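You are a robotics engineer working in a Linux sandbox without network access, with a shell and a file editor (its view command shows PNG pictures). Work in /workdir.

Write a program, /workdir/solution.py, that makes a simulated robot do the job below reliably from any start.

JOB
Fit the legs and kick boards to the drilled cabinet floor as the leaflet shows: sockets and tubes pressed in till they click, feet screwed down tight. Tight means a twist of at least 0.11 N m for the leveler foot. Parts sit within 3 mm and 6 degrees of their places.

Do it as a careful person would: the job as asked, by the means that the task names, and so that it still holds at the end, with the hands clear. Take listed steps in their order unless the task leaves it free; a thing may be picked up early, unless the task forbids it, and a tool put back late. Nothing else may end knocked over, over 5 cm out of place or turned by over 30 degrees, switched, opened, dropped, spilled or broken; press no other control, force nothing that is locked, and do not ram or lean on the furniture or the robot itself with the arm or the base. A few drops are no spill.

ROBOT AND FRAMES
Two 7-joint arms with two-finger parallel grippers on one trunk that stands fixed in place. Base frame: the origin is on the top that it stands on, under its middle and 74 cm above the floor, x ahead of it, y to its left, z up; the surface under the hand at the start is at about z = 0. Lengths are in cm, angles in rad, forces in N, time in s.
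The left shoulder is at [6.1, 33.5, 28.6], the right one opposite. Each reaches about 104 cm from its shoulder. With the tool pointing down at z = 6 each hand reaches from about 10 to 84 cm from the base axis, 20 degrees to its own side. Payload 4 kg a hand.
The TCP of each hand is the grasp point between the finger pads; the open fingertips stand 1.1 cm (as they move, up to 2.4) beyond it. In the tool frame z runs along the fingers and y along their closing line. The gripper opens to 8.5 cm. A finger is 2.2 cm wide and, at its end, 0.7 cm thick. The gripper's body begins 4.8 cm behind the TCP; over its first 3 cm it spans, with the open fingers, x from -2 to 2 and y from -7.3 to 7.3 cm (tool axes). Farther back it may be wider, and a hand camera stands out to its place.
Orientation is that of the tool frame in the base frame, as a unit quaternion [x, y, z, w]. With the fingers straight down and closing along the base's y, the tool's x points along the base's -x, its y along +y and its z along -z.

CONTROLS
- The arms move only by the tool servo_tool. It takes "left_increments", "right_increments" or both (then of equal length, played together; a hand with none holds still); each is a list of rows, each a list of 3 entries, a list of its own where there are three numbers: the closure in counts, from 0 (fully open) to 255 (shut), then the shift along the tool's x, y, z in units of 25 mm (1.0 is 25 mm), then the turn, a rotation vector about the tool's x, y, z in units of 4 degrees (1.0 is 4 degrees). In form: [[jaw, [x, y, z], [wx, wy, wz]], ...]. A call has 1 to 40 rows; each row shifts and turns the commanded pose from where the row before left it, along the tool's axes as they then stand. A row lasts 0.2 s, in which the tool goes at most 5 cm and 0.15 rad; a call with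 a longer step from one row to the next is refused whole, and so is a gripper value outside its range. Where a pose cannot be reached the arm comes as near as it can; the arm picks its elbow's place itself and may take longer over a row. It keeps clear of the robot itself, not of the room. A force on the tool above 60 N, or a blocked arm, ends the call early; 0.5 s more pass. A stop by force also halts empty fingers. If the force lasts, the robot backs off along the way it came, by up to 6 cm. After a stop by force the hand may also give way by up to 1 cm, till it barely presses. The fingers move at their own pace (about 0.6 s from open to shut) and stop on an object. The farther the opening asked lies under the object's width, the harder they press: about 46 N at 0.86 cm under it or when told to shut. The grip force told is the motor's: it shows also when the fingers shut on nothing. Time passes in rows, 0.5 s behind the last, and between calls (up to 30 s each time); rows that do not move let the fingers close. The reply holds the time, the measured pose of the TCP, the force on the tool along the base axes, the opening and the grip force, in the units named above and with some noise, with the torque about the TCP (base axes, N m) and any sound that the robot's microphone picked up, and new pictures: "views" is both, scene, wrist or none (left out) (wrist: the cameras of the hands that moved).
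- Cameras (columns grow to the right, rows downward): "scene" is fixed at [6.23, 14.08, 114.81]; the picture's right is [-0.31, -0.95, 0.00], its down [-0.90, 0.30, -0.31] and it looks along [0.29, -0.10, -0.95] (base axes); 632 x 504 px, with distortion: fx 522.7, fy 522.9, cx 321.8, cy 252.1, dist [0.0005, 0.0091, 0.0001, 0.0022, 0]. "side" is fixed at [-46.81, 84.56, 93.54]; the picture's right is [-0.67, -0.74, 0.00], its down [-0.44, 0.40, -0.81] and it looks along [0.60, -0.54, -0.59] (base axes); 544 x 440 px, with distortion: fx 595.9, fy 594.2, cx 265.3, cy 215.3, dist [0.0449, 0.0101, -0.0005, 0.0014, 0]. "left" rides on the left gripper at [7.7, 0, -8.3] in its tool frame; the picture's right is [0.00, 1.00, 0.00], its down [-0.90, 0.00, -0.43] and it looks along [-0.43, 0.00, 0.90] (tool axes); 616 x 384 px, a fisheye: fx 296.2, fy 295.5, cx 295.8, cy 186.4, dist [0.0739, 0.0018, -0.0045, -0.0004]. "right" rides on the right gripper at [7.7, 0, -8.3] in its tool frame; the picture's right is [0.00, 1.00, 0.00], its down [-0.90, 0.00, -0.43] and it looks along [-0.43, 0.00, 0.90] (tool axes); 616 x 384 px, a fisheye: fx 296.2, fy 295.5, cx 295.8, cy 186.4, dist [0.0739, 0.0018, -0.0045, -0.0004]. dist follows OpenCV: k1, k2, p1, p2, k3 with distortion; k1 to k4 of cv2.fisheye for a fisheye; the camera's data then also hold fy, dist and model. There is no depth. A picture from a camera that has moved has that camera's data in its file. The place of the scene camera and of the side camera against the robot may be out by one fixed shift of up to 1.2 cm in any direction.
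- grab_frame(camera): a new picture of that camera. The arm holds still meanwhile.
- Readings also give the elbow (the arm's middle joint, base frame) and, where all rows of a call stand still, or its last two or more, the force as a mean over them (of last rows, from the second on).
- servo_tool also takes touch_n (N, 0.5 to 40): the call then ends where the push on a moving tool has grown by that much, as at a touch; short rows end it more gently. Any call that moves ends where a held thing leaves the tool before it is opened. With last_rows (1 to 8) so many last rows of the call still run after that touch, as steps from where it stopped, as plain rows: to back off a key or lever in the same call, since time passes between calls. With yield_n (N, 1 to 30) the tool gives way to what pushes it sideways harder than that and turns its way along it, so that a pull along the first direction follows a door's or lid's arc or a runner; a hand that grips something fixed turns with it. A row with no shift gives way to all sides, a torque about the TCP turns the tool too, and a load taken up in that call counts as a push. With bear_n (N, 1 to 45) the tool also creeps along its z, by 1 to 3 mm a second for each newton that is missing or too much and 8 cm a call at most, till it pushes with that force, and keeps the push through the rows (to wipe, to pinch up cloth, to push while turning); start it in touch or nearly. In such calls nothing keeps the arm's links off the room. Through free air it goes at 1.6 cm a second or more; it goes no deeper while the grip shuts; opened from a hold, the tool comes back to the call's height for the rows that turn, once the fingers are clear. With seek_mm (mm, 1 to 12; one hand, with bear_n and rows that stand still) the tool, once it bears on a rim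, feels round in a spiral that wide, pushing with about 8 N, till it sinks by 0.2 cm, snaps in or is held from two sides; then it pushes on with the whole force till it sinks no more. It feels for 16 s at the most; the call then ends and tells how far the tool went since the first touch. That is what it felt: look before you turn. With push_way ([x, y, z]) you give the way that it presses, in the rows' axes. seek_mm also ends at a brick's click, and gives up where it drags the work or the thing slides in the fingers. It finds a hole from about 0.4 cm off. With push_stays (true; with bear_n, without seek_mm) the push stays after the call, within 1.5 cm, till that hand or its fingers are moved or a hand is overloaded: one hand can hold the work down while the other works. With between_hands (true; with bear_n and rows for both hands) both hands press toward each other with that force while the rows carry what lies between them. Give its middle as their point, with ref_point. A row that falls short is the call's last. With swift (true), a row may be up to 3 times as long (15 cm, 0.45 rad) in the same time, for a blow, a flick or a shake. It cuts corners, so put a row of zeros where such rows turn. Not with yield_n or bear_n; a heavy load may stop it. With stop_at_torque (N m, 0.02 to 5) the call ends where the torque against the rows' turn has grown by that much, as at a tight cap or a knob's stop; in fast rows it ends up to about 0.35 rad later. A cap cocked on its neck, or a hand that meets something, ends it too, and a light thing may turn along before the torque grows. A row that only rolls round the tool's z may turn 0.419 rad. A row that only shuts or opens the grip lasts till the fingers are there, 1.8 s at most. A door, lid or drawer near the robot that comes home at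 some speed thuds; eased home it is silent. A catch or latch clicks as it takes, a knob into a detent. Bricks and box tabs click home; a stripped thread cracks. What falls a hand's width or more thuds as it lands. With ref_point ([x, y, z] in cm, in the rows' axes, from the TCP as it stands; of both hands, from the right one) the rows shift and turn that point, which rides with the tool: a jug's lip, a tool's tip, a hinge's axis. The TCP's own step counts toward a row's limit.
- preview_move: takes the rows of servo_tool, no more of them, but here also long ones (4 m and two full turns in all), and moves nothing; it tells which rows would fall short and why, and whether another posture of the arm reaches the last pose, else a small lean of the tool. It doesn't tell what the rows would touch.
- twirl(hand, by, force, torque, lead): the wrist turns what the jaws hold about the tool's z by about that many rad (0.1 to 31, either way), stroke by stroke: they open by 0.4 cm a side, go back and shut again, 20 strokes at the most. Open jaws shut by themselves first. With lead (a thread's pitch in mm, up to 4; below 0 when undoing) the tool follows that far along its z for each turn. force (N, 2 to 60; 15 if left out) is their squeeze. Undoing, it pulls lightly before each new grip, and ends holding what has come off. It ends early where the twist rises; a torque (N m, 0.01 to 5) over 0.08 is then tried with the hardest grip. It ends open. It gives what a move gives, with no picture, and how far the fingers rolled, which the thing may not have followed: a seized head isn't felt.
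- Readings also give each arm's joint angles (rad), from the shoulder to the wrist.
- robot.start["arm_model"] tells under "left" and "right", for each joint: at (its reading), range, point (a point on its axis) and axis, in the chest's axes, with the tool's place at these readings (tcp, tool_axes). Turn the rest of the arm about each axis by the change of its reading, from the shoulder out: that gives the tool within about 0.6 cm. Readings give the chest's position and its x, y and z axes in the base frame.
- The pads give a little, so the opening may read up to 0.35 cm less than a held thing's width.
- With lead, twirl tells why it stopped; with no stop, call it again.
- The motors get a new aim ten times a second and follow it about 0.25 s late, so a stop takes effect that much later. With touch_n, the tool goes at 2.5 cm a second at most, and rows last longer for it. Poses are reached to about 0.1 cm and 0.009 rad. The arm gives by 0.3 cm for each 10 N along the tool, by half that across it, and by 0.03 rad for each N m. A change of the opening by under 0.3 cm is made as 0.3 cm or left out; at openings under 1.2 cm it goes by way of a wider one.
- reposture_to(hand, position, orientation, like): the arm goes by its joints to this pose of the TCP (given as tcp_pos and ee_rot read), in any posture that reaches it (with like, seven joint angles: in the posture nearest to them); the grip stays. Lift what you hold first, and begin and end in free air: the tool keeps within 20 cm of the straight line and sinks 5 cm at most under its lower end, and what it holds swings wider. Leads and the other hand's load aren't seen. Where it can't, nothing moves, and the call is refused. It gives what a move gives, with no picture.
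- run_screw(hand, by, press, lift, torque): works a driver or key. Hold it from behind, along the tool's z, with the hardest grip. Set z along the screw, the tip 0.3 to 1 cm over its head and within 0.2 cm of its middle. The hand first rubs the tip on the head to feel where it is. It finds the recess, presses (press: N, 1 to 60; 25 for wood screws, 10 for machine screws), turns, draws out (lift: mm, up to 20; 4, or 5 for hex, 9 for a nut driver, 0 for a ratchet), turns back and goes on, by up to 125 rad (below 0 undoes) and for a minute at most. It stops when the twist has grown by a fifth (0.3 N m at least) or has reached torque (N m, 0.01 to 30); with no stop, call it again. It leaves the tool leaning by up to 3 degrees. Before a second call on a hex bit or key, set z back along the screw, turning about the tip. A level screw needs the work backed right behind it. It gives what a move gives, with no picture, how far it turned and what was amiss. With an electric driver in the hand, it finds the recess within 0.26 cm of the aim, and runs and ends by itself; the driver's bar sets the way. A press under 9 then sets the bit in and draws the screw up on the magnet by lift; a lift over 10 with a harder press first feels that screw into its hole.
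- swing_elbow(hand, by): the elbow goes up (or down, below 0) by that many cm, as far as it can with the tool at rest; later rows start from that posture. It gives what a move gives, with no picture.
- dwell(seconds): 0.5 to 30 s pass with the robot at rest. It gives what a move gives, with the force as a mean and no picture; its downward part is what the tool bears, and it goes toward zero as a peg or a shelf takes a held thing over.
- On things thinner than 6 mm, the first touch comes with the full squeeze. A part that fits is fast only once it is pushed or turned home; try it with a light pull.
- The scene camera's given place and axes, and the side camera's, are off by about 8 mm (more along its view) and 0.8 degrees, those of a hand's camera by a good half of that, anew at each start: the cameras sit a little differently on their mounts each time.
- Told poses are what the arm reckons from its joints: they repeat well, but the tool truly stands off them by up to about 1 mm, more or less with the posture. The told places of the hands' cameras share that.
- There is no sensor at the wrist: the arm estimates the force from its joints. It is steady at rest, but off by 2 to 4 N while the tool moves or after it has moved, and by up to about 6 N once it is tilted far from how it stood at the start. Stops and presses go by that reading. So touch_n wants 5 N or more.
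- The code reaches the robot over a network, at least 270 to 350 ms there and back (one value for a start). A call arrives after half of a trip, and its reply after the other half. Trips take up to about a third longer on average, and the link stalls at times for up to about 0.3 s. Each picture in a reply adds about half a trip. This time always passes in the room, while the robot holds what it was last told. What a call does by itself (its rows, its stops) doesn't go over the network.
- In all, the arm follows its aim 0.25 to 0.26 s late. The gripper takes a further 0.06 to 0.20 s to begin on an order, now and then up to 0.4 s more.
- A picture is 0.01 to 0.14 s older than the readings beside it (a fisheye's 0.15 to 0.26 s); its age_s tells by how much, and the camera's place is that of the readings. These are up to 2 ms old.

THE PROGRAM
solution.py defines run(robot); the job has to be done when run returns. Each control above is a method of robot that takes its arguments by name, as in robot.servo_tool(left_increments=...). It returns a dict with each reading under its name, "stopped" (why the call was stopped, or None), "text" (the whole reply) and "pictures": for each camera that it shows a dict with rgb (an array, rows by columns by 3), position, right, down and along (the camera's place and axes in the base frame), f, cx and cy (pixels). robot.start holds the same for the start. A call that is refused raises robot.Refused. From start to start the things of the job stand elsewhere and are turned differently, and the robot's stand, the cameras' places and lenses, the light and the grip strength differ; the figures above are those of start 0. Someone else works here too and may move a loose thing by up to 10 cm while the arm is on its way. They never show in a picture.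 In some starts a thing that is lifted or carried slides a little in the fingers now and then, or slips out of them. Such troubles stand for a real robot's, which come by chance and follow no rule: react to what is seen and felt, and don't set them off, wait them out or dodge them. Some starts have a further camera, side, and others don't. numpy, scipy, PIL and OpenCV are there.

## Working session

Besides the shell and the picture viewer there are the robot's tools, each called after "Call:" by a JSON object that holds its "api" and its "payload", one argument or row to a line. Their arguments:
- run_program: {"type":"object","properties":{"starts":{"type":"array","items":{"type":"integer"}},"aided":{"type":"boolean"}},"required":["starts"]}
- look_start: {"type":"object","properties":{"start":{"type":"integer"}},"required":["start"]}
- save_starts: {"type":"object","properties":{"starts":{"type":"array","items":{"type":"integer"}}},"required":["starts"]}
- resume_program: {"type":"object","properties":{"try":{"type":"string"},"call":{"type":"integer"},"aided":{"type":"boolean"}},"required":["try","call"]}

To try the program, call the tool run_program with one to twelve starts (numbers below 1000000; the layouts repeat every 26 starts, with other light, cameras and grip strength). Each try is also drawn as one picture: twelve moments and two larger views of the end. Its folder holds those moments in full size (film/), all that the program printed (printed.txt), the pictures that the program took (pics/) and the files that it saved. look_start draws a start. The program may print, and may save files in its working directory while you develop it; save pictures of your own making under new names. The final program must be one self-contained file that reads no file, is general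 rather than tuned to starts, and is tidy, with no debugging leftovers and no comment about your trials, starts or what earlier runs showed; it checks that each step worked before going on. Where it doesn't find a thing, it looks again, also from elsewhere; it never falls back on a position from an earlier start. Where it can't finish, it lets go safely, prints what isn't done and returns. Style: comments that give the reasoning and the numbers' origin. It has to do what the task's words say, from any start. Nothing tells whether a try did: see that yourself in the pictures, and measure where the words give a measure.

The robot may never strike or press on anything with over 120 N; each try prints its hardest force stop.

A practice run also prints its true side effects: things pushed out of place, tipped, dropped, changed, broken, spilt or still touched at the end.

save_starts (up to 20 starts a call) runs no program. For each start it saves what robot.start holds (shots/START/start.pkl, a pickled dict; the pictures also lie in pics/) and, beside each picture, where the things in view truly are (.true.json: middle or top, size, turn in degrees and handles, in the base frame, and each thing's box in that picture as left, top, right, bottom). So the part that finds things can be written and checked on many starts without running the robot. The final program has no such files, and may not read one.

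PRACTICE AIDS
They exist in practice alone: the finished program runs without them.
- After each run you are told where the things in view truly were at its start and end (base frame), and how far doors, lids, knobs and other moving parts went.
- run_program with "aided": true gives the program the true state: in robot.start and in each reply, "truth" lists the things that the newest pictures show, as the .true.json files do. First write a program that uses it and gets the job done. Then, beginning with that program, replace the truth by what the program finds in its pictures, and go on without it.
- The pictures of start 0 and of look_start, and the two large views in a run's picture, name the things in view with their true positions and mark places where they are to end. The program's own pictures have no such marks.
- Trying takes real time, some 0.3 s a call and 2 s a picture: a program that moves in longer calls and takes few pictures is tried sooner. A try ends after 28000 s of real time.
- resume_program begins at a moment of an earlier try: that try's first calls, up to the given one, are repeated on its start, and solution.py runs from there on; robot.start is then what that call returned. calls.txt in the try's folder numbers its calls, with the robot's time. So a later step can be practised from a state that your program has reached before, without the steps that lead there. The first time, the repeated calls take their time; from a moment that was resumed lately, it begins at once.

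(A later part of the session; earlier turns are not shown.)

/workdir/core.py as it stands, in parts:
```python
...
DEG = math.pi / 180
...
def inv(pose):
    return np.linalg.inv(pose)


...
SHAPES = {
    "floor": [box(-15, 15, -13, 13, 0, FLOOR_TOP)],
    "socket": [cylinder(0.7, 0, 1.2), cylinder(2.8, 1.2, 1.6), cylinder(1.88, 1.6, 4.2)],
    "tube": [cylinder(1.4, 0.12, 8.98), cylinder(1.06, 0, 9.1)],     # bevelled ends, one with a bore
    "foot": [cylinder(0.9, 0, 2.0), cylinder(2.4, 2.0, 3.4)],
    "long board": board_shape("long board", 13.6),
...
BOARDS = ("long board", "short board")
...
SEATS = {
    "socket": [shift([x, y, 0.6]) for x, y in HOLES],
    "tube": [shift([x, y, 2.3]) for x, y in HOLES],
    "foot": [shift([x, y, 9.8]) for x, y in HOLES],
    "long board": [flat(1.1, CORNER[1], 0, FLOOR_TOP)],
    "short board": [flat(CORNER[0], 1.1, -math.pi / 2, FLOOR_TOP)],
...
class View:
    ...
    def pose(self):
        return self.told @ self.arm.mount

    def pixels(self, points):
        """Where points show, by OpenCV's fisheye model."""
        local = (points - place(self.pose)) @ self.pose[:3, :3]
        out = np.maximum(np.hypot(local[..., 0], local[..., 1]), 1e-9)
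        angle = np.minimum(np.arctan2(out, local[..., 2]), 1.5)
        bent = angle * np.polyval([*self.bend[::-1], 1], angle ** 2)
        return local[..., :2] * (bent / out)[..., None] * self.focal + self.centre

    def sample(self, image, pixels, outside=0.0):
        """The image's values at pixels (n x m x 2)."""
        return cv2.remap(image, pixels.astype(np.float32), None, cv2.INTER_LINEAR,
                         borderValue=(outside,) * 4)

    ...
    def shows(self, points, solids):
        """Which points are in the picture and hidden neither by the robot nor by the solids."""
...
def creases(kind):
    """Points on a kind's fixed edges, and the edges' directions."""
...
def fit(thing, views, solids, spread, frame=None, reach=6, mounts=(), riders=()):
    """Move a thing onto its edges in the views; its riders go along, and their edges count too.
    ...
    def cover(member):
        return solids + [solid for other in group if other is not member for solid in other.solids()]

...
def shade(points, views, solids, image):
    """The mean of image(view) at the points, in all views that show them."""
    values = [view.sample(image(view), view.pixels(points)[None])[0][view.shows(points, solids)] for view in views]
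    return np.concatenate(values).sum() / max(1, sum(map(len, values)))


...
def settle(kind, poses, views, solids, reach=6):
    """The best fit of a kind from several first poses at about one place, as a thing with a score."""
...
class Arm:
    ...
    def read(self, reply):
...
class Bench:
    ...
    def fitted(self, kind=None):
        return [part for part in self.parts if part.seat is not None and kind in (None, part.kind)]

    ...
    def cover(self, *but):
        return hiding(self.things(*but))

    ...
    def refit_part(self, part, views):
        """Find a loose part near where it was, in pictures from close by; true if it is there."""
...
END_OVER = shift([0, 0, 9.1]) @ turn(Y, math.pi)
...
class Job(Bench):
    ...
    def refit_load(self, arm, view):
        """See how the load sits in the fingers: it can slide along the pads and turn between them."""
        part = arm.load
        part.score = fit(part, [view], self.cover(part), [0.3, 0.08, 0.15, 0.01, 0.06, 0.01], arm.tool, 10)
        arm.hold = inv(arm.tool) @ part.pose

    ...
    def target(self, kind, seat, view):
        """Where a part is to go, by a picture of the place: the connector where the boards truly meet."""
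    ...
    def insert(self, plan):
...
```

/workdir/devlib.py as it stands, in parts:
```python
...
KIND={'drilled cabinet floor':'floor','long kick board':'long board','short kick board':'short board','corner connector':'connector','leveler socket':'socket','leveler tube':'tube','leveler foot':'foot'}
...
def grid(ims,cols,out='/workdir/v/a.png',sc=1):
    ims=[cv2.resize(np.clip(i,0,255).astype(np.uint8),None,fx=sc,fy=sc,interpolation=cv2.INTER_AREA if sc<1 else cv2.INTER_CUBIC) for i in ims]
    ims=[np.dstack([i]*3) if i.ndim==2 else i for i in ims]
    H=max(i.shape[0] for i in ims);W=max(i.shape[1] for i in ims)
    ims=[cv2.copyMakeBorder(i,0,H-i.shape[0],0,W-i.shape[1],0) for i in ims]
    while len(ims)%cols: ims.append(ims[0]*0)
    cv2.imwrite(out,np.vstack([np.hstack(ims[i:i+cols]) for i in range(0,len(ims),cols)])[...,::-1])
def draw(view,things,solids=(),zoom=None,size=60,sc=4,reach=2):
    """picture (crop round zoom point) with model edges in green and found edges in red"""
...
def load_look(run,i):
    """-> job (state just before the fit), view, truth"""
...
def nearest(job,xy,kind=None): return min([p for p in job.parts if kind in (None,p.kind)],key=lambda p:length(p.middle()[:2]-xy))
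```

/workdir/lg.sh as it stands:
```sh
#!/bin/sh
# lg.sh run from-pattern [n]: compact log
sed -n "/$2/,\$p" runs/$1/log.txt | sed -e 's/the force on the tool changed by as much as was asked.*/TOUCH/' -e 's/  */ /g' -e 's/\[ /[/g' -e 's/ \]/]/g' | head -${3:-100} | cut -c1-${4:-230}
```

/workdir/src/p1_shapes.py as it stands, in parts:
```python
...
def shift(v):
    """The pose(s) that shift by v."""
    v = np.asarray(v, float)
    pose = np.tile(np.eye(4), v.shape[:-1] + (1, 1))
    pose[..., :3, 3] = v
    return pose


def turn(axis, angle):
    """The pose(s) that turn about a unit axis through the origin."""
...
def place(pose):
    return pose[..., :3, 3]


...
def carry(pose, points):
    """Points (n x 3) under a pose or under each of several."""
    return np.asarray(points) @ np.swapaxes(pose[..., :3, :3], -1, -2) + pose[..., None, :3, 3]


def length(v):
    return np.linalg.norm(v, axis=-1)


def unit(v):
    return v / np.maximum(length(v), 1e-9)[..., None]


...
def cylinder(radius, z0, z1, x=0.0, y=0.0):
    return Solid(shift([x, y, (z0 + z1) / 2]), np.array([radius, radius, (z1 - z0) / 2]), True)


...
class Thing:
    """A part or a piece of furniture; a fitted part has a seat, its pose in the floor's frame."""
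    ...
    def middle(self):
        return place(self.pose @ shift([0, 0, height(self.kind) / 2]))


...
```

```bash
cd /workdir && grep -B3 -E "ends True [0-9]" runs/012_start7/log.txt | grep -E "look|ends" | cut -c1-100; echo; grep -B3 -A1 -E "ends True" runs/012_start10/log.txt | grep -E "look|ends|part" | cut -c1-140;  grep -E "load tube" runs/012_start10/log.txt | cut -c1-140
```

```text
  > check_ends tube
    #99 look 20 right
    ends True 0.022239715 [ 0.7  -0.71  0.01]
  > check_ends tube
    #101 look 21 right
    ends True 1.3129811 [0.56 0.83 0.02]
    #104 look 22 right
    ends True 1.978215 [-0.01 -0.01  1.  ]
    #178 look 33 left
    ends True 1.4629527 [-0. -0.  1.]

  > check_ends tube
    #98 look 20 right
    ends True 0.8238411 [0.29 0.96 0.01]
    part tube [  3.76 -16.89   1.3 ] tilt 89.5 sc 0.62 ERR [ 0.06  0.01 -0.1 ] ttilt 90 moved [-0.08  0.12 -0.01]
  > check_ends tube
    #100 look 21 right
    ends True 0.6548127 [0.75 0.66 0.01]
    part tube [ 33.75 -49.12   1.41] tilt 89.3 sc 0.58 ERR [ 0.15 -0.02  0.01] ttilt 90 moved [ 0.    0.07 -0.01]
  > check_ends tube
    #102 look 22 right
    ends True 0.39796633 [-0.23 -0.97 -0.01]
    part tube [ 56.09 -28.43   1.43] tilt 90.6 sc 0.65 ERR [ 0.09 -0.03  0.03] ttilt 90 moved [-0.07  0.05 -0.  ]
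  > check_ends tube
    #104 look 23 right
    ends True 0.08595191 [ 0.21 -0.98 -0.02]
    part tube [18.67 -1.59  1.4 ] tilt 91.1 sc 0.52 ERR [ 0.07 -0.09  0.  ] ttilt 90 moved [ 0.   -0.03 -0.01]
    #109 look 24 right
    ends True None [0.74 0.67 0.01]
    part tube [ 33.74 -49.09   1.41] tilt 89.4 sc 0.60 ERR [0.14 0.01 0.01] ttilt 90 moved [-0.02  0.04 -0.  ]
    #133 look 27 left
    ends True -0.012665182 [-0.21  0.98  0.01]
    part tube [18.52 -1.58  1.38] tilt 89.3 sc 0.51 ERR [-0.08 -0.08 -0.02] ttilt 90 moved [-0.15  0.01 -0.03]
    #139 look 28 right
    ends True None [-0.22  0.98  0.01]
    part tube [18.63 -1.52  1.38] tilt 89.2 sc 0.70 ERR [ 0.03 -0.02 -0.02] ttilt 90 moved [ 0.11  0.06 -0.  ]
    #159 look 31 right
    ends True None [0.28 0.96 0.01]
    part tube [  3.77 -16.88   1.3 ] tilt 89.5 sc 0.62 ERR [ 0.07  0.02 -0.1 ] ttilt 90 moved [ 0.01  0.01 -0.01]
    #178 look 34 right
    ends True -0.059113353 [0.24 0.97 0.01]
    part tube [ 56.06 -28.66   1.42] tilt 89.3 sc 0.55 ERR [ 0.06 -0.26  0.02] ttilt 90 moved [-0.03 -0.23 -0.01]
    #182 look 35 right
    ends True None [0.24 0.97 0.01]
    part tube [ 56.09 -28.45   1.44] tilt 89.4 sc 0.71 ERR [ 0.09 -0.05  0.04] ttilt 90 moved [0.03 0.22 0.03]
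    load tube [29.79 -3.87 11.36] tilt 0.4 sc 0.68 ERR [ 0.09 -0.07 -0.04] ttilt 1 change [ 0.2   0.01 -0.02] [-0.1 -0.1  0.1]
    load tube [44.65 -5.13 11.34] tilt 0.5 sc 0.64 ERR [ 0.05 -0.03 -0.16] ttilt 179 change [ 0.1   0.06 -0.  ] [-0.1 -0.5  0.1]
    load tube [46.24 13.69 11.24] tilt 0.4 sc 0.54 ERR [ 0.04 -0.11 -0.06] ttilt 0 change [ 0.14  0.08 -0.19] [-0.1 -0.2  0. ]
    load tube [31.37 14.91 11.39] tilt 3.5 sc 0.69 ERR [ 0.17 -0.19 -0.01] ttilt 1 change [-0.17  0.12 -0.05] [-0.2  3.1 -0. ]
```

```bash
cd /workdir && cat > /tmp/c5.py <<'E'
import sys; sys.path.insert(0,'/workdir')
from devlib import *
ims=[]
for run,i,xy in [('012_start7',20,(16.9,-28)),('012_start7',21,(18.8,-36.1)),('012_start10',20,(3.8,-16.9)),('012_start10',21,(33.7,-49.1)),('012_start10',22,(56.1,-28.4)),('012_start10',23,(18.7,-1.6)),('012_start10',27,(18.7,-1.6)),('012_start10',34,(56.1,-28.4))]:
    job,v,T=load_look(run,i); t=nearest(job,xy,'tube'); job.refit_part(t,[v])
    e=min((t.pose,t.pose@END_OVER),key=lambda p:length(place(p)-place(v.pose)))
    ims.append(draw(v,[t],job.cover(t),zoom=place(e),size=40,sc=5))
grid(ims,4)
E
python3 /tmp/c5.py
```

```text
(no output)
```

View /workdir/v/a.png

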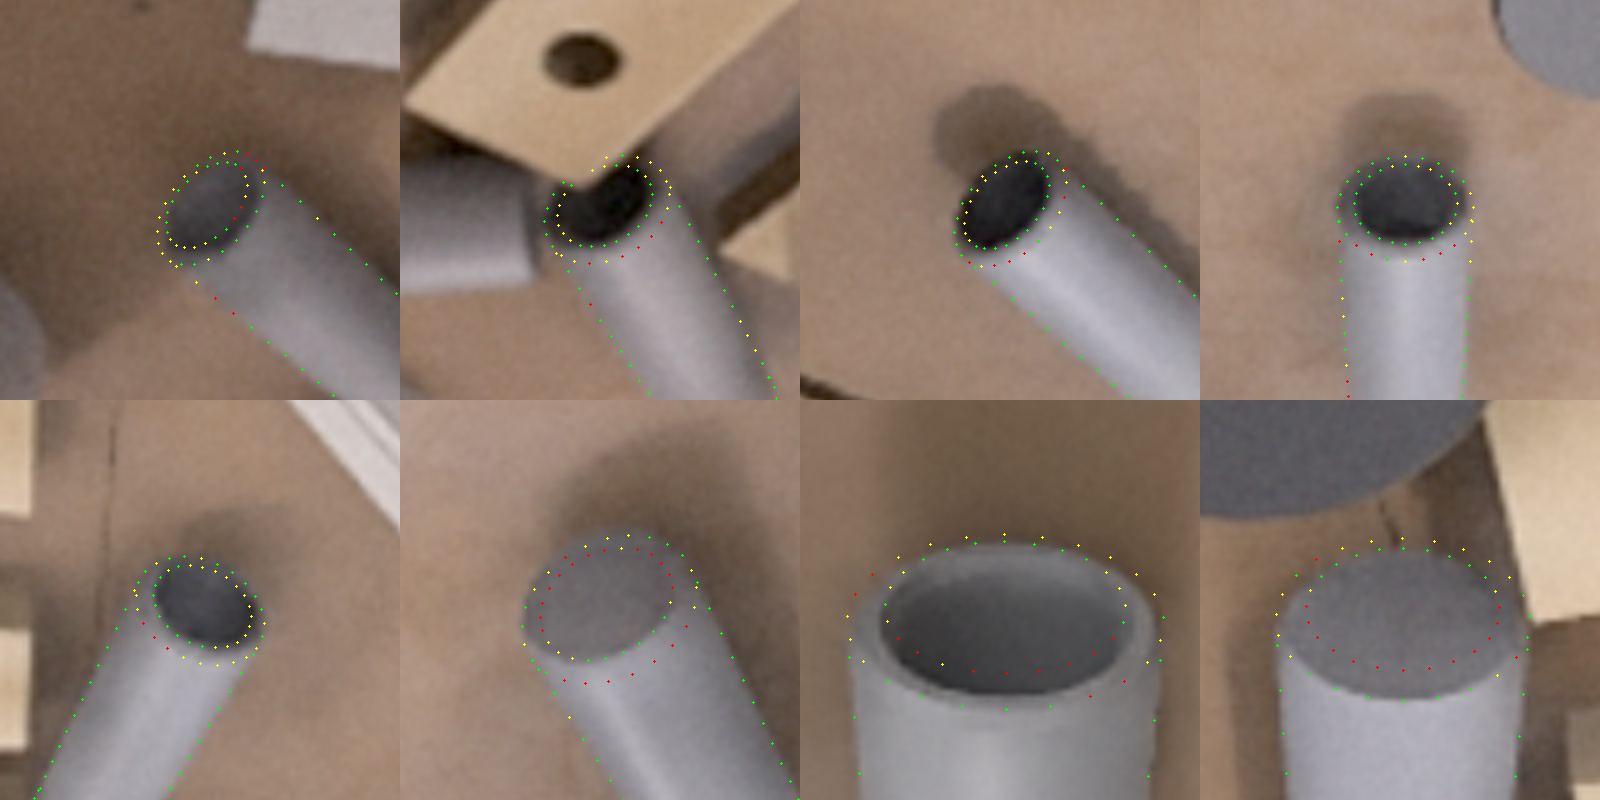

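```bash
cd /workdir && cat > /tmp/c6.py <<'E'
import sys; sys.path.insert(0,'/workdir')
from devlib import *
ims=[]
ring=turn(Z,np.arange(16)*math.pi/8)[:,:3,0]
disc=np.vstack([r*ring for r in (.3,.6,.9)])
rows=[]
for run in sorted(glob.glob('runs/012_*')):
    n=len(glob.glob(run+'/look*.pkl'))
    for i in range(14,n):
        job,v,T=load_look(run[5:],i)
        for t in job.parts:
            if t.kind!='tube' or length(t.middle()-place(v.pose))>34: continue
            if t.seat is not None and i%5: continue
            cover=job.cover(t)
            def ends():
              for e in (t.pose@shift([0,0,9.1]),t.pose@END_OVER@shift([0,0,9.1])):
                c=unit(place(v.pose)-place(e))@e[:3,2]
                if c>.4 and v.shows(carry(e,disc),cover).mean()>.8: yield e,c
            if not list(ends()): continue
            if v.arm.load is t: job.refit_load(v.arm,v)
            elif t.seat is None:
                f=settle('tube',[t.pose],[v],cover,8)
                if f.score<.4: continue
                t.pose=f.pose
            for e,c in ends():
                P=carry(e,disc); val=v.sample(v.light,v.pixels(P)[None])[0][v.shows(P,cover)]
                u=np.ptp(np.percentile(val,[10,90]))
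                im=draw(v,[],[],zoom=place(e),size=int(2.2*296/length(place(e)-place(v.pose))),sc=2); im=cv2.resize(im,(120,120))
                cv2.putText(im,'%.2f %s'%(u,'H' if v.arm.load is t else ''),(2,14),0,.5,(255,255,0),1); cv2.putText(im,'%.2f'%c,(2,116),0,.4,(0,255,255),1)
                rows.append((u,im))
rows.sort(key=lambda r:r[0]); print(len(rows))
grid([r[1] for r in rows[:72]],12)
E
python3 /tmp/c6.py
```

```text
76
```

View /workdir/v/a.png

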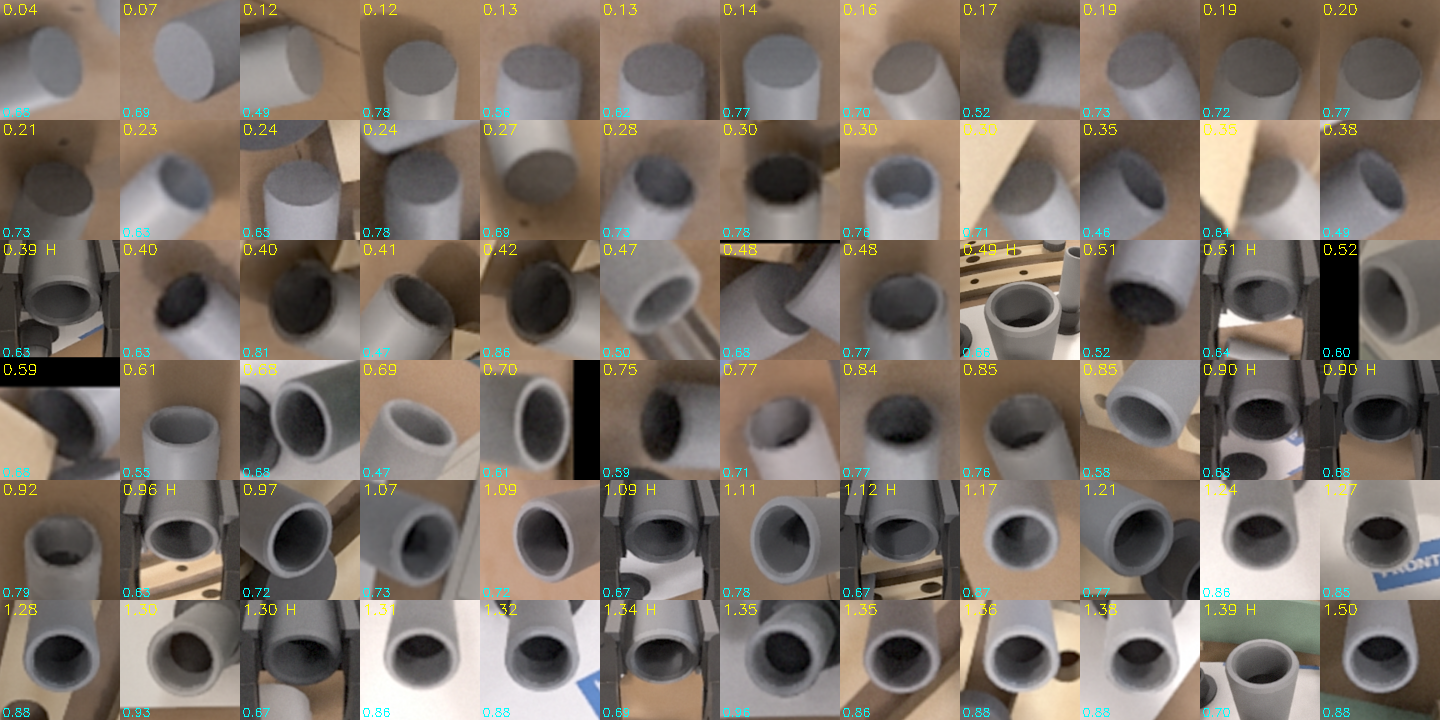

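```bash
cd /workdir && python3 - <<'E'
s=open('/tmp/c6.py').read()
s=s.replace("""                u=np.ptp(np.percentile(val,[10,90]))
""","""                eye=carry(inv(e),[place(v.pose)])[0]; e2=e@turn(Z,math.atan2(eye[1],eye[0]))
                prof=[shade(carry(e2,[(x,y,0) for y in (-.3,0,.3)]),[v],[],lambda v:v.light) for x in (.6,.3,0,-.3,-.6,-.8,-1.0)]
                u=max(prof[3:])-min(prof[:3])
""").replace("[r[1] for r in rows[:72]]","[r[1] for r in rows[:48]]")
open('/tmp/c7.py','w').write(s)
E
python3 /tmp/c7.py
```

```text
76
```

View /workdir/v/a.png

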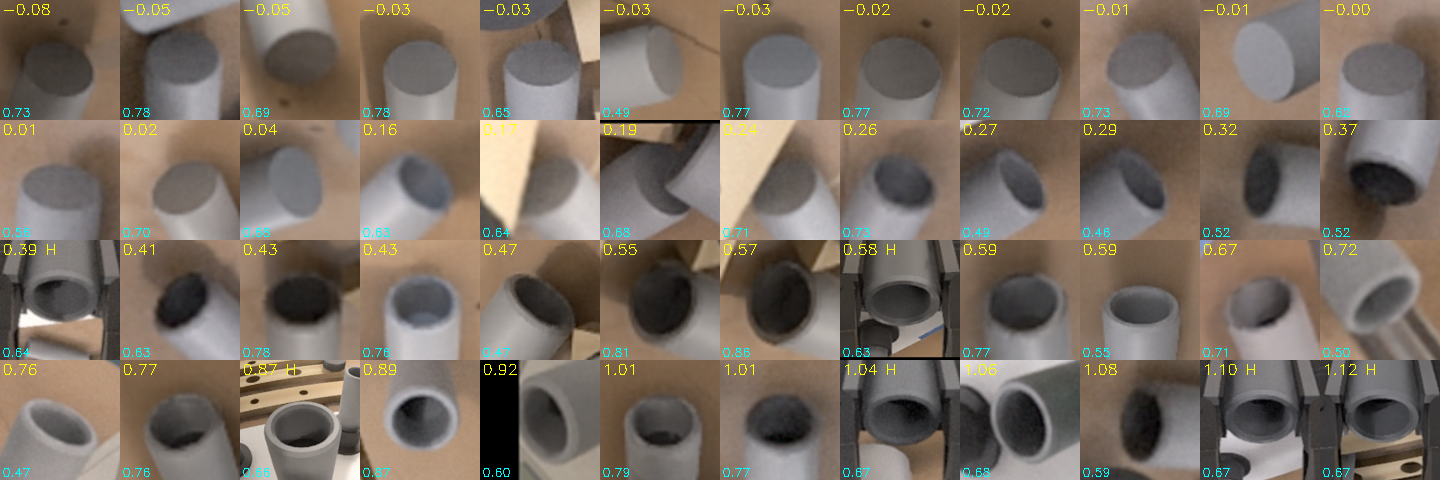

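```bash
cd /workdir && cat > /tmp/c8.py <<'E'
import sys; sys.path.insert(0,'/workdir')
from devlib import *
for i in (4,8,16):
    job,v,T=load_look('013_start7',i); job.target('connector',SEATS['connector'][0],v)
    F=inv(job.floor.pose); print([ (b.kind,place(F@b.pose@shift([{'long board':-13.6,'short board':11.6}[b.kind],0,9]))) for b in job.fitted() if b.kind in BOARDS])
for run in sorted(glob.glob('runs/012_*'))+['runs/013_start7']:
    n=len(glob.glob(run+'/look*.pkl')); last=None
    for i in range(n):
        job,v,T=load_look(run[5:],i); arm=v.arm; p=arm.load
        if not p: last=None; continue
        if last: continue
        last=1; h0=arm.hold; out=''
        if p.kind in('socket','tube') and i%3: continue
        for spread in ([0.15,0.06,0.04,0.008,0.008,0.008],[0.3,0.08,0.15,0.01,0.06,0.01]):
            p.pose=arm.tool@h0; s=fit(p,[v],job.cover(p),spread,arm.tool,8); d=inv(arm.tool)@p.pose@inv(h0)
            tip=place(inv(arm.tool)@p.pose)-place(h0)
            out+=' | %.2f tip %s pitch %4.1f'%(s,tip,Rotation.from_matrix(d[:3,:3]).as_rotvec()[1]/DEG)
        U=min([u for u in T if KIND.get(u['name'])==p.kind],key=lambda u:length(p.middle()-u['centre']))
        print(run[9:],i,p.kind[:6],'t0 %.1f'%(math.acos(min(1,(arm.tool@h0)[2,2]))/DEG),'true',U['tilt'],out)
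E
python3 /tmp/c8.py
```

```text
[('long board', array([-12.47, -11.42,  10.8 ])), ('short board', array([-13.35, -10.46,  10.8 ]))]
[('long board', array([-12.46, -11.56,  10.8 ])), ('short board', array([-13.34, -10.47,  10.79]))]
[('long board', array([-12.47, -11.53,  10.8 ])), ('short board', array([-13.34, -10.46,  10.78]))]
start0 9 socket t0 0.0 true 1  | 0.73 tip [-0.02  0.03 -0.  ] pitch -0.3 | 0.74 tip [-0.03  0.03 -0.04] pitch -0.8
start0 12 socket t0 0.2 true 1  | 0.70 tip [-0.    0.04  0.  ] pitch  0.0 | 0.69 tip [-0.01  0.05  0.06] pitch  0.3
start0 15 socket t0 0.1 true 1  | 0.67 tip [-0.09  0.03  0.01] pitch -0.1 | 0.66 tip [-0.14  0.04  0.02] pitch -1.1
start0 18 socket t0 0.3 true 1  | 0.75 tip [-0.01  0.07  0.  ] pitch -0.1 | 0.76 tip [-0.02  0.07 -0.01] pitch -0.6
start0 24 tube t0 0.5 true 0  | 0.66 tip [ 0.02  0.07 -0.  ] pitch -0.0 | 0.69 tip [ 0.04  0.07 -0.05] pitch -0.3
start0 27 tube t0 0.3 true 1  | 0.67 tip [ 0.12  0.01 -0.03] pitch  0.1 | 0.67 tip [ 0.13  0.01 -0.07] pitch  0.3
start10 9 socket t0 0.3 true 1  | 0.67 tip [-0.01  0.03 -0.01] pitch -0.1 | 0.67 tip [-0.01  0.03 -0.03] pitch -0.3
start10 12 socket t0 0.1 true 0  | 0.70 tip [-0.01  0.02  0.01] pitch -0.1 | 0.71 tip [-0.02  0.02  0.02] pitch -0.2
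start10 15 socket t0 0.1 true 1  | 0.74 tip [-0.02  0.06  0.01] pitch  0.0 | 0.74 tip [-0.02  0.06  0.02] pitch  0.0
start10 18 socket t0 0.2 true 1  | 0.75 tip [-0.05  0.08  0.01] pitch -0.1 | 0.75 tip [-0.06  0.08  0.04] pitch -0.1
start10 36 tube t0 0.3 true 1  | 0.63 tip [-0.15  0.17 -0.02] pitch  0.0 | 0.69 tip [ 0.12  0.14 -0.42] pitch  3.1
start13 9 socket t0 0.0 true 1  | 0.65 tip [ 0.01  0.08 -0.  ] pitch -0.1 | 0.68 tip [-0.02  0.09 -0.11] pitch -1.7
start13 12 socket t0 0.1 true 1  | 0.64 tip [-0.01  0.14 -0.  ] pitch -0.0 | 0.67 tip [ 0.01  0.17 -0.06] pitch -0.5
start13 15 socket t0 0.2 true 1  | 0.71 tip [-0.03  0.02 -0.01] pitch  0.2 | 0.71 tip [ 0.    0.02 -0.02] pitch  0.6
start13 18 socket t0 0.2 true 1  | 0.64 tip [ 0.02  0.07 -0.  ] pitch  0.1 | 0.64 tip [ 0.07  0.07 -0.04] pitch  0.9
start13 33 tube t0 0.2 true 1  | 0.70 tip [-0.03  0.01 -0.01] pitch -0.1 | 0.70 tip [-0.01  0.01 -0.06] pitch -0.5
start13 36 tube t0 89.9 true 91  | 0.63 tip [-0.    0.07  0.01] pitch  0.0 | 0.66 tip [-0.01  0.06  0.06] pitch -0.2
start13 41 long b t0 0.3 true 0  | 0.46 tip [-0.01  0.03  0.  ] pitch -0.0 | 0.56 tip [ 0.03  0.08 -0.  ] pitch  0.5
start13 44 connec t0 0.1 true 1  | 0.57 tip [-0.06  0.06 -0.  ] pitch  0.0 | 0.64 tip [-0.1   0.05  0.1 ] pitch  0.2
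start13 47 short  t0 0.6 true 0  | 0.51 tip [-0.    0.08 -0.  ] pitch  0.0 | 0.53 tip [-0.06  0.12  0.01] pitch -0.4
start2 9 socket t0 0.7 true 0  | 0.60 tip [ 0.02  0.08 -0.  ] pitch  0.0 | 0.62 tip [-0.03  0.11  0.07] pitch -0.7
start2 12 socket t0 0.1 true 1  | 0.60 tip [-0.17  0.05 -0.01] pitch -0.2 | 0.61 tip [-0.18  0.05 -0.03] pitch -0.8
start2 15 socket t0 0.4 true 1  | 0.74 tip [-0.05 -0.01 -0.01] pitch -0.1 | 0.76 tip [-0.07 -0.01 -0.06] pitch -0.9
start2 18 socket t0 0.2 true 1  | 0.69 tip [-0.06 -0.04 -0.  ] pitch -0.1 | 0.69 tip [-0.07 -0.04 -0.  ] pitch -0.2
start2 24 tube t0 0.3 true 0  | 0.70 tip [0.01 0.12 0.02] pitch -0.2 | 0.71 tip [-0.01  0.12  0.03] pitch -0.3
start2 27 tube t0 0.4 true 0  | 0.58 tip [0.08 0.01 0.01] pitch  0.0 | 0.66 tip [ 0.07  0.01 -0.04] pitch -0.9
start2 30 tube t0 0.3 true 0  | 0.60 tip [0.01 0.   0.01] pitch  0.1 | 0.71 tip [0.06 0.07 0.14] pitch  0.9
start2 40 long b t0 0.4 true 0  | 0.66 tip [0.02 0.07 0.  ] pitch -0.0 | 0.68 tip [0.01 0.07 0.03] pitch -0.4
start2 43 connec t0 0.1 true 1  | 0.67 tip [0.04 0.11 0.  ] pitch  0.2 | 0.72 tip [0.04 0.11 0.08] pitch  0.6
start2 46 short  t0 0.1 true 0  | 0.54 tip [-0.13  0.03 -0.  ] pitch -0.1 | 0.55 tip [-0.18  0.05 -0.02] pitch -0.5
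start7 9 socket t0 0.1 true 1  | 0.62 tip [-0.15  0.09 -0.01] pitch -0.1 | 0.55 tip [0.16 0.11 0.13] pitch  3.7
start7 12 socket t0 0.4 true 1  | 0.54 tip [-0.01  0.13  0.02] pitch -0.1 | 0.66 tip [-0.09  0.13  0.11] pitch -1.2
start7 15 socket t0 0.2 true 0  | 0.67 tip [0.05 0.1  0.02] pitch -0.1 | 0.68 tip [ 0.01  0.08 -0.07] pitch -1.6
start7 18 socket t0 0.3 true 1  | 0.71 tip [0.03 0.05 0.01] pitch  0.1 | 0.71 tip [0.02 0.06 0.03] pitch  0.2
start7 37 long b t0 0.2 true 0  | 0.46 tip [0.07 0.04 0.  ] pitch  0.1 | 0.50 tip [0.14 0.1  0.01] pitch  1.0
start7 40 connec t0 0.1 true 1  | 0.61 tip [0.04 0.08 0.  ] pitch  0.2 | 0.68 tip [0.02 0.07 0.21] pitch  1.1
start7 43 short  t0 0.3 true 0  | 0.44 tip [-0.06  0.04  0.  ] pitch -0.1 | 0.45 tip [-0.12  0.07 -0.01] pitch -0.6
start9 9 socket t0 0.2 true 1  | 0.69 tip [-0.    0.15 -0.  ] pitch -0.0 | 0.70 tip [-0.01  0.16 -0.02] pitch -0.5
start9 12 socket t0 0.3 true 1  | 0.71 tip [-0.09  0.07 -0.02] pitch -0.1 | 0.76 tip [-0.04  0.09 -0.14] pitch -0.5
start9 15 socket t0 0.2 true 1  | 0.61 tip [-0.04  0.09  0.01] pitch -0.0 | 0.61 tip [-0.06  0.09  0.01] pitch -0.4
start9 18 socket t0 0.2 true 1  | 0.71 tip [-0.02  0.03 -0.02] pitch  0.1 | 0.71 tip [ 0.    0.04 -0.04] pitch  0.3
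start9 35 long b t0 0.3 true 0  | 0.37 tip [-0.09  0.05  0.01] pitch -0.1 | 0.64 tip [0.02 0.09 0.02] pitch  0.3
start9 38 connec t0 0.3 true 1  | 0.75 tip [ 0.09 -0.01  0.01] pitch  0.1 | 0.74 tip [ 0.06 -0.02  0.08] pitch  0.4
start9 40 connec t0 0.3 true 0  | 0.68 tip [-0.01  0.06  0.01] pitch  0.2 | 0.68 tip [-0.02  0.06  0.04] pitch  0.3
start9 43 short  t0 0.3 true 0  | 0.34 tip [ 0.16  0.05 -0.  ] pitch  0.0 | 0.36 tip [ 0.31  0.08 -0.04] pitch  1.1
start7 1 short  t0 0.2 true 0  | 0.43 tip [0.   0.02 0.01] pitch -0.1 | 0.52 tip [-0.2   0.1  -0.01] pitch -1.9
start7 4 connec t0 0.2 true 1  | 0.64 tip [-0.02 -0.03 -0.  ] pitch  0.1 | 0.67 tip [ 0.02 -0.04  0.03] pitch  0.6
start7 19 foot t0 0.5 true 1  | 0.55 tip [-0.1   0.04 -0.01] pitch -0.1 | 0.57 tip [-0.21  0.08  0.03] pitch -1.2
start7 22 foot t0 0.1 true 0  | 0.55 tip [0.06 0.01 0.  ] pitch  0.0 | 0.56 tip [-0.    0.01  0.09] pitch  2.8
start7 25 foot t0 0.1 true 3  | 0.47 tip [-0.11  0.06  0.  ] pitch -0.0 | 0.46 tip [ 0.05  0.   -0.08] pitch  4.3
start7 33 foot t0 0.1 true 4  | 0.49 tip [-0.16  0.05 -0.01] pitch -0.0 | 0.53 tip [-0.17  0.06 -0.1 ] pitch -0.8
```

```bash
cd /workdir && ./lg.sh 013_start7 'checkpoint 303' 400 400 | grep -E "part foot|load foot|plan|touch_n|bear" | sed -e "s/{'touch_n': [0-9]*}//" -e 's/ T \[[^]]*\]//' -e 's/stopped in row//' | cut -c1-170 | head -60
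```

```text
 plan right cost 0.9 grip 0.0 [55.08 -57.2 1.63] -> [38.32 -14.91 12.75] seat z [-0.04 0.03 -1.] [0. 0. -1.] open 7.4 6.199999999999999
 part foot [55. -57.23 1.62] tilt 2.4 sc 0.66 ERR [-0.2 -0.03 -0.08] ttilt 0 moved [-0.07 -0.03 -0.02]
 #310 633s R servo7  at [55.04 -57.26 3.69] off [0.04 -0.01 -0.02] [-0.1 -0.3 -0.1] F [-1.8 -0.9 0.] w 7.44 q 
 load foot [38.15 -14.99 15.17] tilt 2.9 sc 0.56 ERR [-0.25 -0.19 -0.13] ttilt 1 change [-0.32 0.04 0.02] [-0.1 2.5 -0.]
 #316 644s R servo10  at [38.34 -14.83 14.84] off [0.14 -0.01 -0.58] [0.1 -0.2 -0.1] F [-2. -0.9 0.5] w 4.68 q  8 (right hand): TOUCH
 plan right cost 0.9 grip 0.0 [44.41 -55.36 1.68] -> [38.94 -0. 12.78] seat z [-0.02 -0. -1.] [-0. 0. -1.] open 7.4 6.199999999999999
 part foot [44.41 -55.42 1.62] tilt 2.0 sc 0.75 ERR [-0.09 -0.02 -0.08] ttilt 0 moved [0. -0.06 -0.06]
 #358 770s R servo7  at [44.32 -55.45 3.61] off [0.03 -0.01 0.07] [-0. -0.2 0.1] F [-2. -0.8 0.6] w 7.39 q 
 load foot [39. 0.07 15.23] tilt 2.9 sc 0.51 ERR [-0.1 -0.03 0.03] ttilt 0 change [-0.1 -0.04 0.] [-0. 2.7 0.]
 #364 784s R servo11  at [38.83 -0.16 14.79] off [0.01 -0.03 -0.57] [0.2 0.2 0.1] F [-1.5 0.5 0.7] w 4.73 q  10 (right hand): TOUCH
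 plan right cost 1.0 grip 0.0 [50.35 -45.06 1.67] -> [19.81 0.6 12.76] seat z [-0.05 0.05 -1.] [-0. -0. -1.] open 7.4 6.199999999999999
 part foot [50.19 -45.08 1.65] tilt 3.0 sc 0.68 ERR [-0.21 -0.08 -0.25] ttilt 0 moved [-0.16 -0.02 -0.02]
 #390 871s R servo7  at [50.28 -45.19 3.73] off [-0.02 0.03 -0.02] [-0.1 0.1 -0.1] F [-0.5 -1.4 0.3] w 7.44 q 
 load foot [19.79 0.74 15.17] tilt 6.7 sc 0.38 ERR [-0.01 -0.06 -0.23] ttilt 3 change [-0.11 0.01 0.01] [-0.1 6.8 0.]
 #397 884s R servo10  at [20. 0.53 15.] off [0. -0.06 -0.79] [-0. 0.2 -0.2] F [-1.3 -2.7 0.3] w 4.85 q  8 (right hand): TOUCH
 load foot [20.05 0.35 13.7] tilt 2.0 sc 0.53 ERR [0.05 -0.05 -0.2] ttilt 5 change [-0.07 0.07 0.01] [-0. 1.8 -0.]
 #401 890s R servo10  at [19.9 0.58 15.02] off [0.04 0.01 -0.75] [-0.1 -0.3 -0.] F [-0.5 -2.2 0.1] w 4.85 q  8 (right hand): TOUCH
 load foot [19.94 0.33 13.6] tilt 0.5 sc 0.54 ERR [0.14 -0.17 -0.3] ttilt 7 change [-0.04 0.03 0.04] [0. 0.2 -0.]
 #405 895s R servo11  at [20.14 0.63 15.04] off [-0.06 -0. -0.75] [0.3 0. 0.4] F [-0.7 -1.4 0.6] w 4.85 q  9 (right hand): TOUCH
 load foot [20.16 0.3 13.6] tilt 0.3 sc 0.54 ERR [0.06 -0.2 -0.3] ttilt 7 change [-0.02 0.01 0.03] [0. -0.3 -0.]
 #409 901s R servo10  at [19.88 0.78 15.03] off [-0.03 0.01 -0.71] [0.1 0.2 -0.] F [0.5 -0.9 -0.9] w 4.85 q  9 (right hand): TOUCH
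 #416 912s R servo8  at [19.87 0.45 14.85] off [0.03 -0.08 -0.] [0. -0.1 0.] F [-0.5 -0.7 -0.7] w 6.19 q 
 plan right cost 3.2 grip 0.5 [33.38 -40.75 1.57] -> [19.4 -14.58 12.7] seat z [0.01 -0.02 -1.] [0. 0. -1.] open 7.4 6.199999999999999
 part foot [33.46 -40.81 1.58] tilt 1.2 sc 0.67 ERR [0.06 -0.01 -0.12] ttilt 4 moved [0.07 -0.06 0.]
 #436 964s R servo7  at [33.53 -40.74 4.02] off [-0.02 -0.07 0.06] [0.2 0.1 -0.1] F [0.4 -1.1 0.9] w 7.49 q 
 load foot [19.58 -14.47 15.16] tilt 1.2 sc 0.53 ERR [0.18 0.03 -0.04] ttilt 4 change [-0.12 0.06 -0.08] [-0.1 -1.1 -0.]
 #443 978s R servo10  at [19.32 -14.46 15.2] off [-0. -0.03 -0.62] [-0.1 0.2 0.] F [-0.1 -1.9 0.2] w 4.8 q  8 (right hand): TOUCH
```

```bash
cd /workdir && cat > /tmp/c9.py <<'E'
import sys; sys.path.insert(0,'/workdir')
from devlib import *
ims=[]
for i in (18,19,24,25,32,33):
    job,v,T=load_look('013_start7',i); arm=v.arm
    p=arm.load or job.focus
    if arm.load: fit(p,[v],job.cover(p),[0.3,0.08,0.15,0.003,0.003,0.01],arm.tool,8)
    else: job.refit_part(p,[v])
    d=length(p.middle()-place(v.pose)); s=int(3.6*296/d)
    ims.append(cv2.resize(draw(v,[p],job.cover(p),zoom=p.middle(),size=s,sc=4),(520,520),interpolation=cv2.INTER_AREA))
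grid(ims,3)
E
python3 /tmp/c9.py
```

```text
(no output)
```

View /workdir/v/a.png

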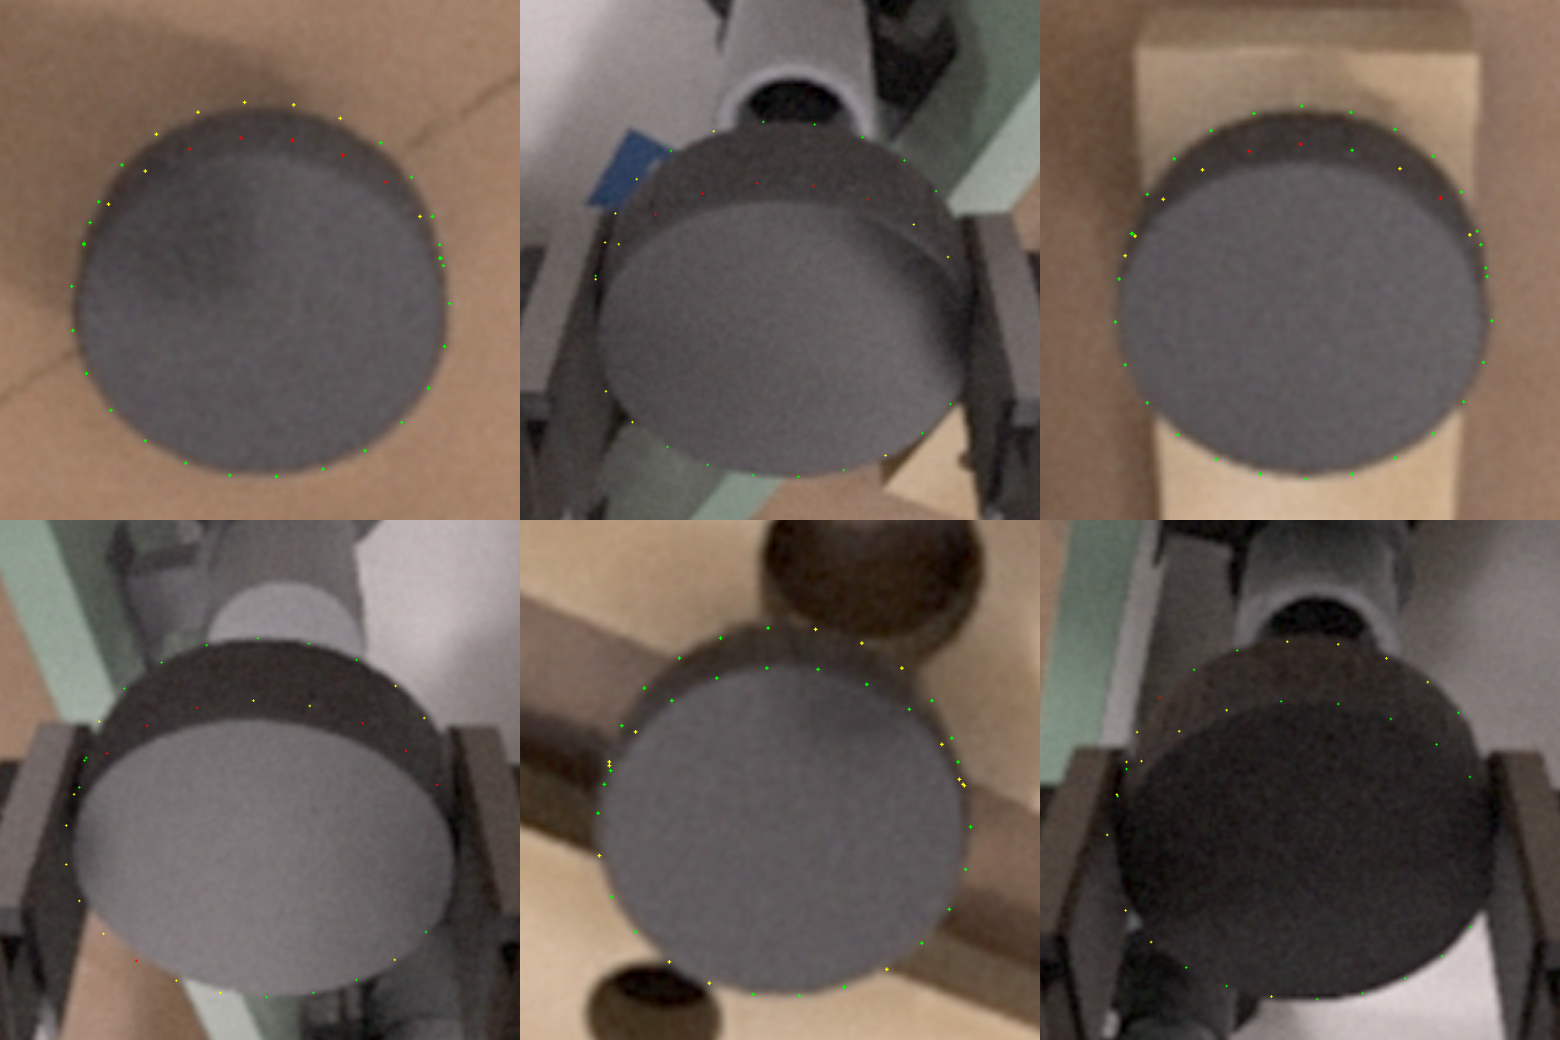

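```bash
cd /workdir && cat > /tmp/c10.py <<'E'
import sys; sys.path.insert(0,'/workdir')
from devlib import *
cases=[]
for run in sorted(glob.glob('runs/012_*'))+['runs/013_start7']:
    n=len(glob.glob(run+'/look*.pkl'))
    for i in range(8 if '012' in run else 0,n):
        job,v,T=load_look(run[5:],i)
        for p in job.parts:
            if p.kind!='foot' or length(p.middle()-place(v.pose))>23 or p.seat is not None: continue
            U=[u for u in T if u['name']=='leveler foot' and length(p.middle()-u['centre'])<1]
            if not U or U[0]['tilt']>0 or v.shows(carry(p.pose@shift([0,0,3.4]),2.4*turn(Z,np.arange(12)*.52)[:,:3,0]),job.cover(p)).mean()<.9: continue
            cases.append((v,job.cover(p),np.array(U[0]['centre'])))
    if len(cases)>16: cases=cases[-16:]
print(len(cases))
for t,r in itertools.product((1.4,1.6,1.7,1.8,2.0),(2.35,2.4)):
    SHAPES['foot']=[cylinder(0.9,0,3.4-t),cylinder(r,3.4-t,3.4)]; creases.cache_clear()
    R=[]
    for v,cover,c in cases:
        p=Thing('foot',shift(c-[0,0,1.7]))
        s=fit(p,[v],cover,[.3,.3,.1,0,0,0],reach=6); dz=p.middle()[2]-c[2]
        s2=fit(p,[v],cover,[.3,.3,.1,.06,.06,0],reach=6)
        R.append((s,dz,s2,math.acos(min(1,p.pose[2,2]))/DEG))
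    print(t,r,np.mean(R,0))
E
python3 /tmp/c10.py
```

```text
10
1.4 2.35 [0.66 0.03 0.7  1.93]
1.4 2.4 [ 0.63 -0.05  0.7   2.63]
1.6 2.35 [ 0.67 -0.02  0.72  2.15]
1.6 2.4 [ 0.59 -0.01  0.65  1.96]
1.7 2.35 [ 0.66 -0.02  0.7   1.75]
1.7 2.4 [0.58 0.   0.6  1.38]
1.8 2.35 [ 0.64 -0.01  0.67  1.6 ]
1.8 2.4 [ 0.54 -0.02  0.56  1.24]
2.0 2.35 [ 0.59 -0.    0.61  1.71]
2.0 2.4 [ 0.54 -0.02  0.57  1.71]
```

```bash
cd /workdir && cat > /tmp/c11.py <<'E'
import sys; sys.path.insert(0,'/workdir')
from devlib import *
cases=[]
for run in sorted(glob.glob('runs/012_*'))+['runs/013_start7']:
    n=len(glob.glob(run+'/look*.pkl'))
    for i in range(8 if '012' in run else 0,n):
        job,v,T=load_look(run[5:],i)
        for p in job.parts:
            d=place(v.pose)-p.middle()
            if p.kind!='foot' or length(d)>30 or p is v.arm.load: continue
            if v.shows(carry(p.pose@shift([0,0,3.4]),2.4*turn(Z,np.arange(12)*.52)[:,:3,0]),job.cover(p)).mean()<.9: continue
            s=int(3.6*296/length(d))
            if unit(d)[2]>.8: continue
            fit(p,[v],job.cover(p),[.3,.3,.1,.01,.01,0],reach=6)
            im=cv2.resize(draw(v,[p],job.cover(p),zoom=p.middle(),size=s,sc=5),(390,390))
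            cv2.putText(im,'%.0f deg d%.0f'%(math.asin(unit(d)[2])/DEG,length(d)),(2,14),0,.5,(255,255,0),1)
            cases.append((unit(d)[2]+length(d)/100,im))
cases.sort(key=lambda c:c[0]); print(len(cases)); grid([c[1] for c in cases[:8]],4)
E
python3 /tmp/c11.py
```

```text
29
```

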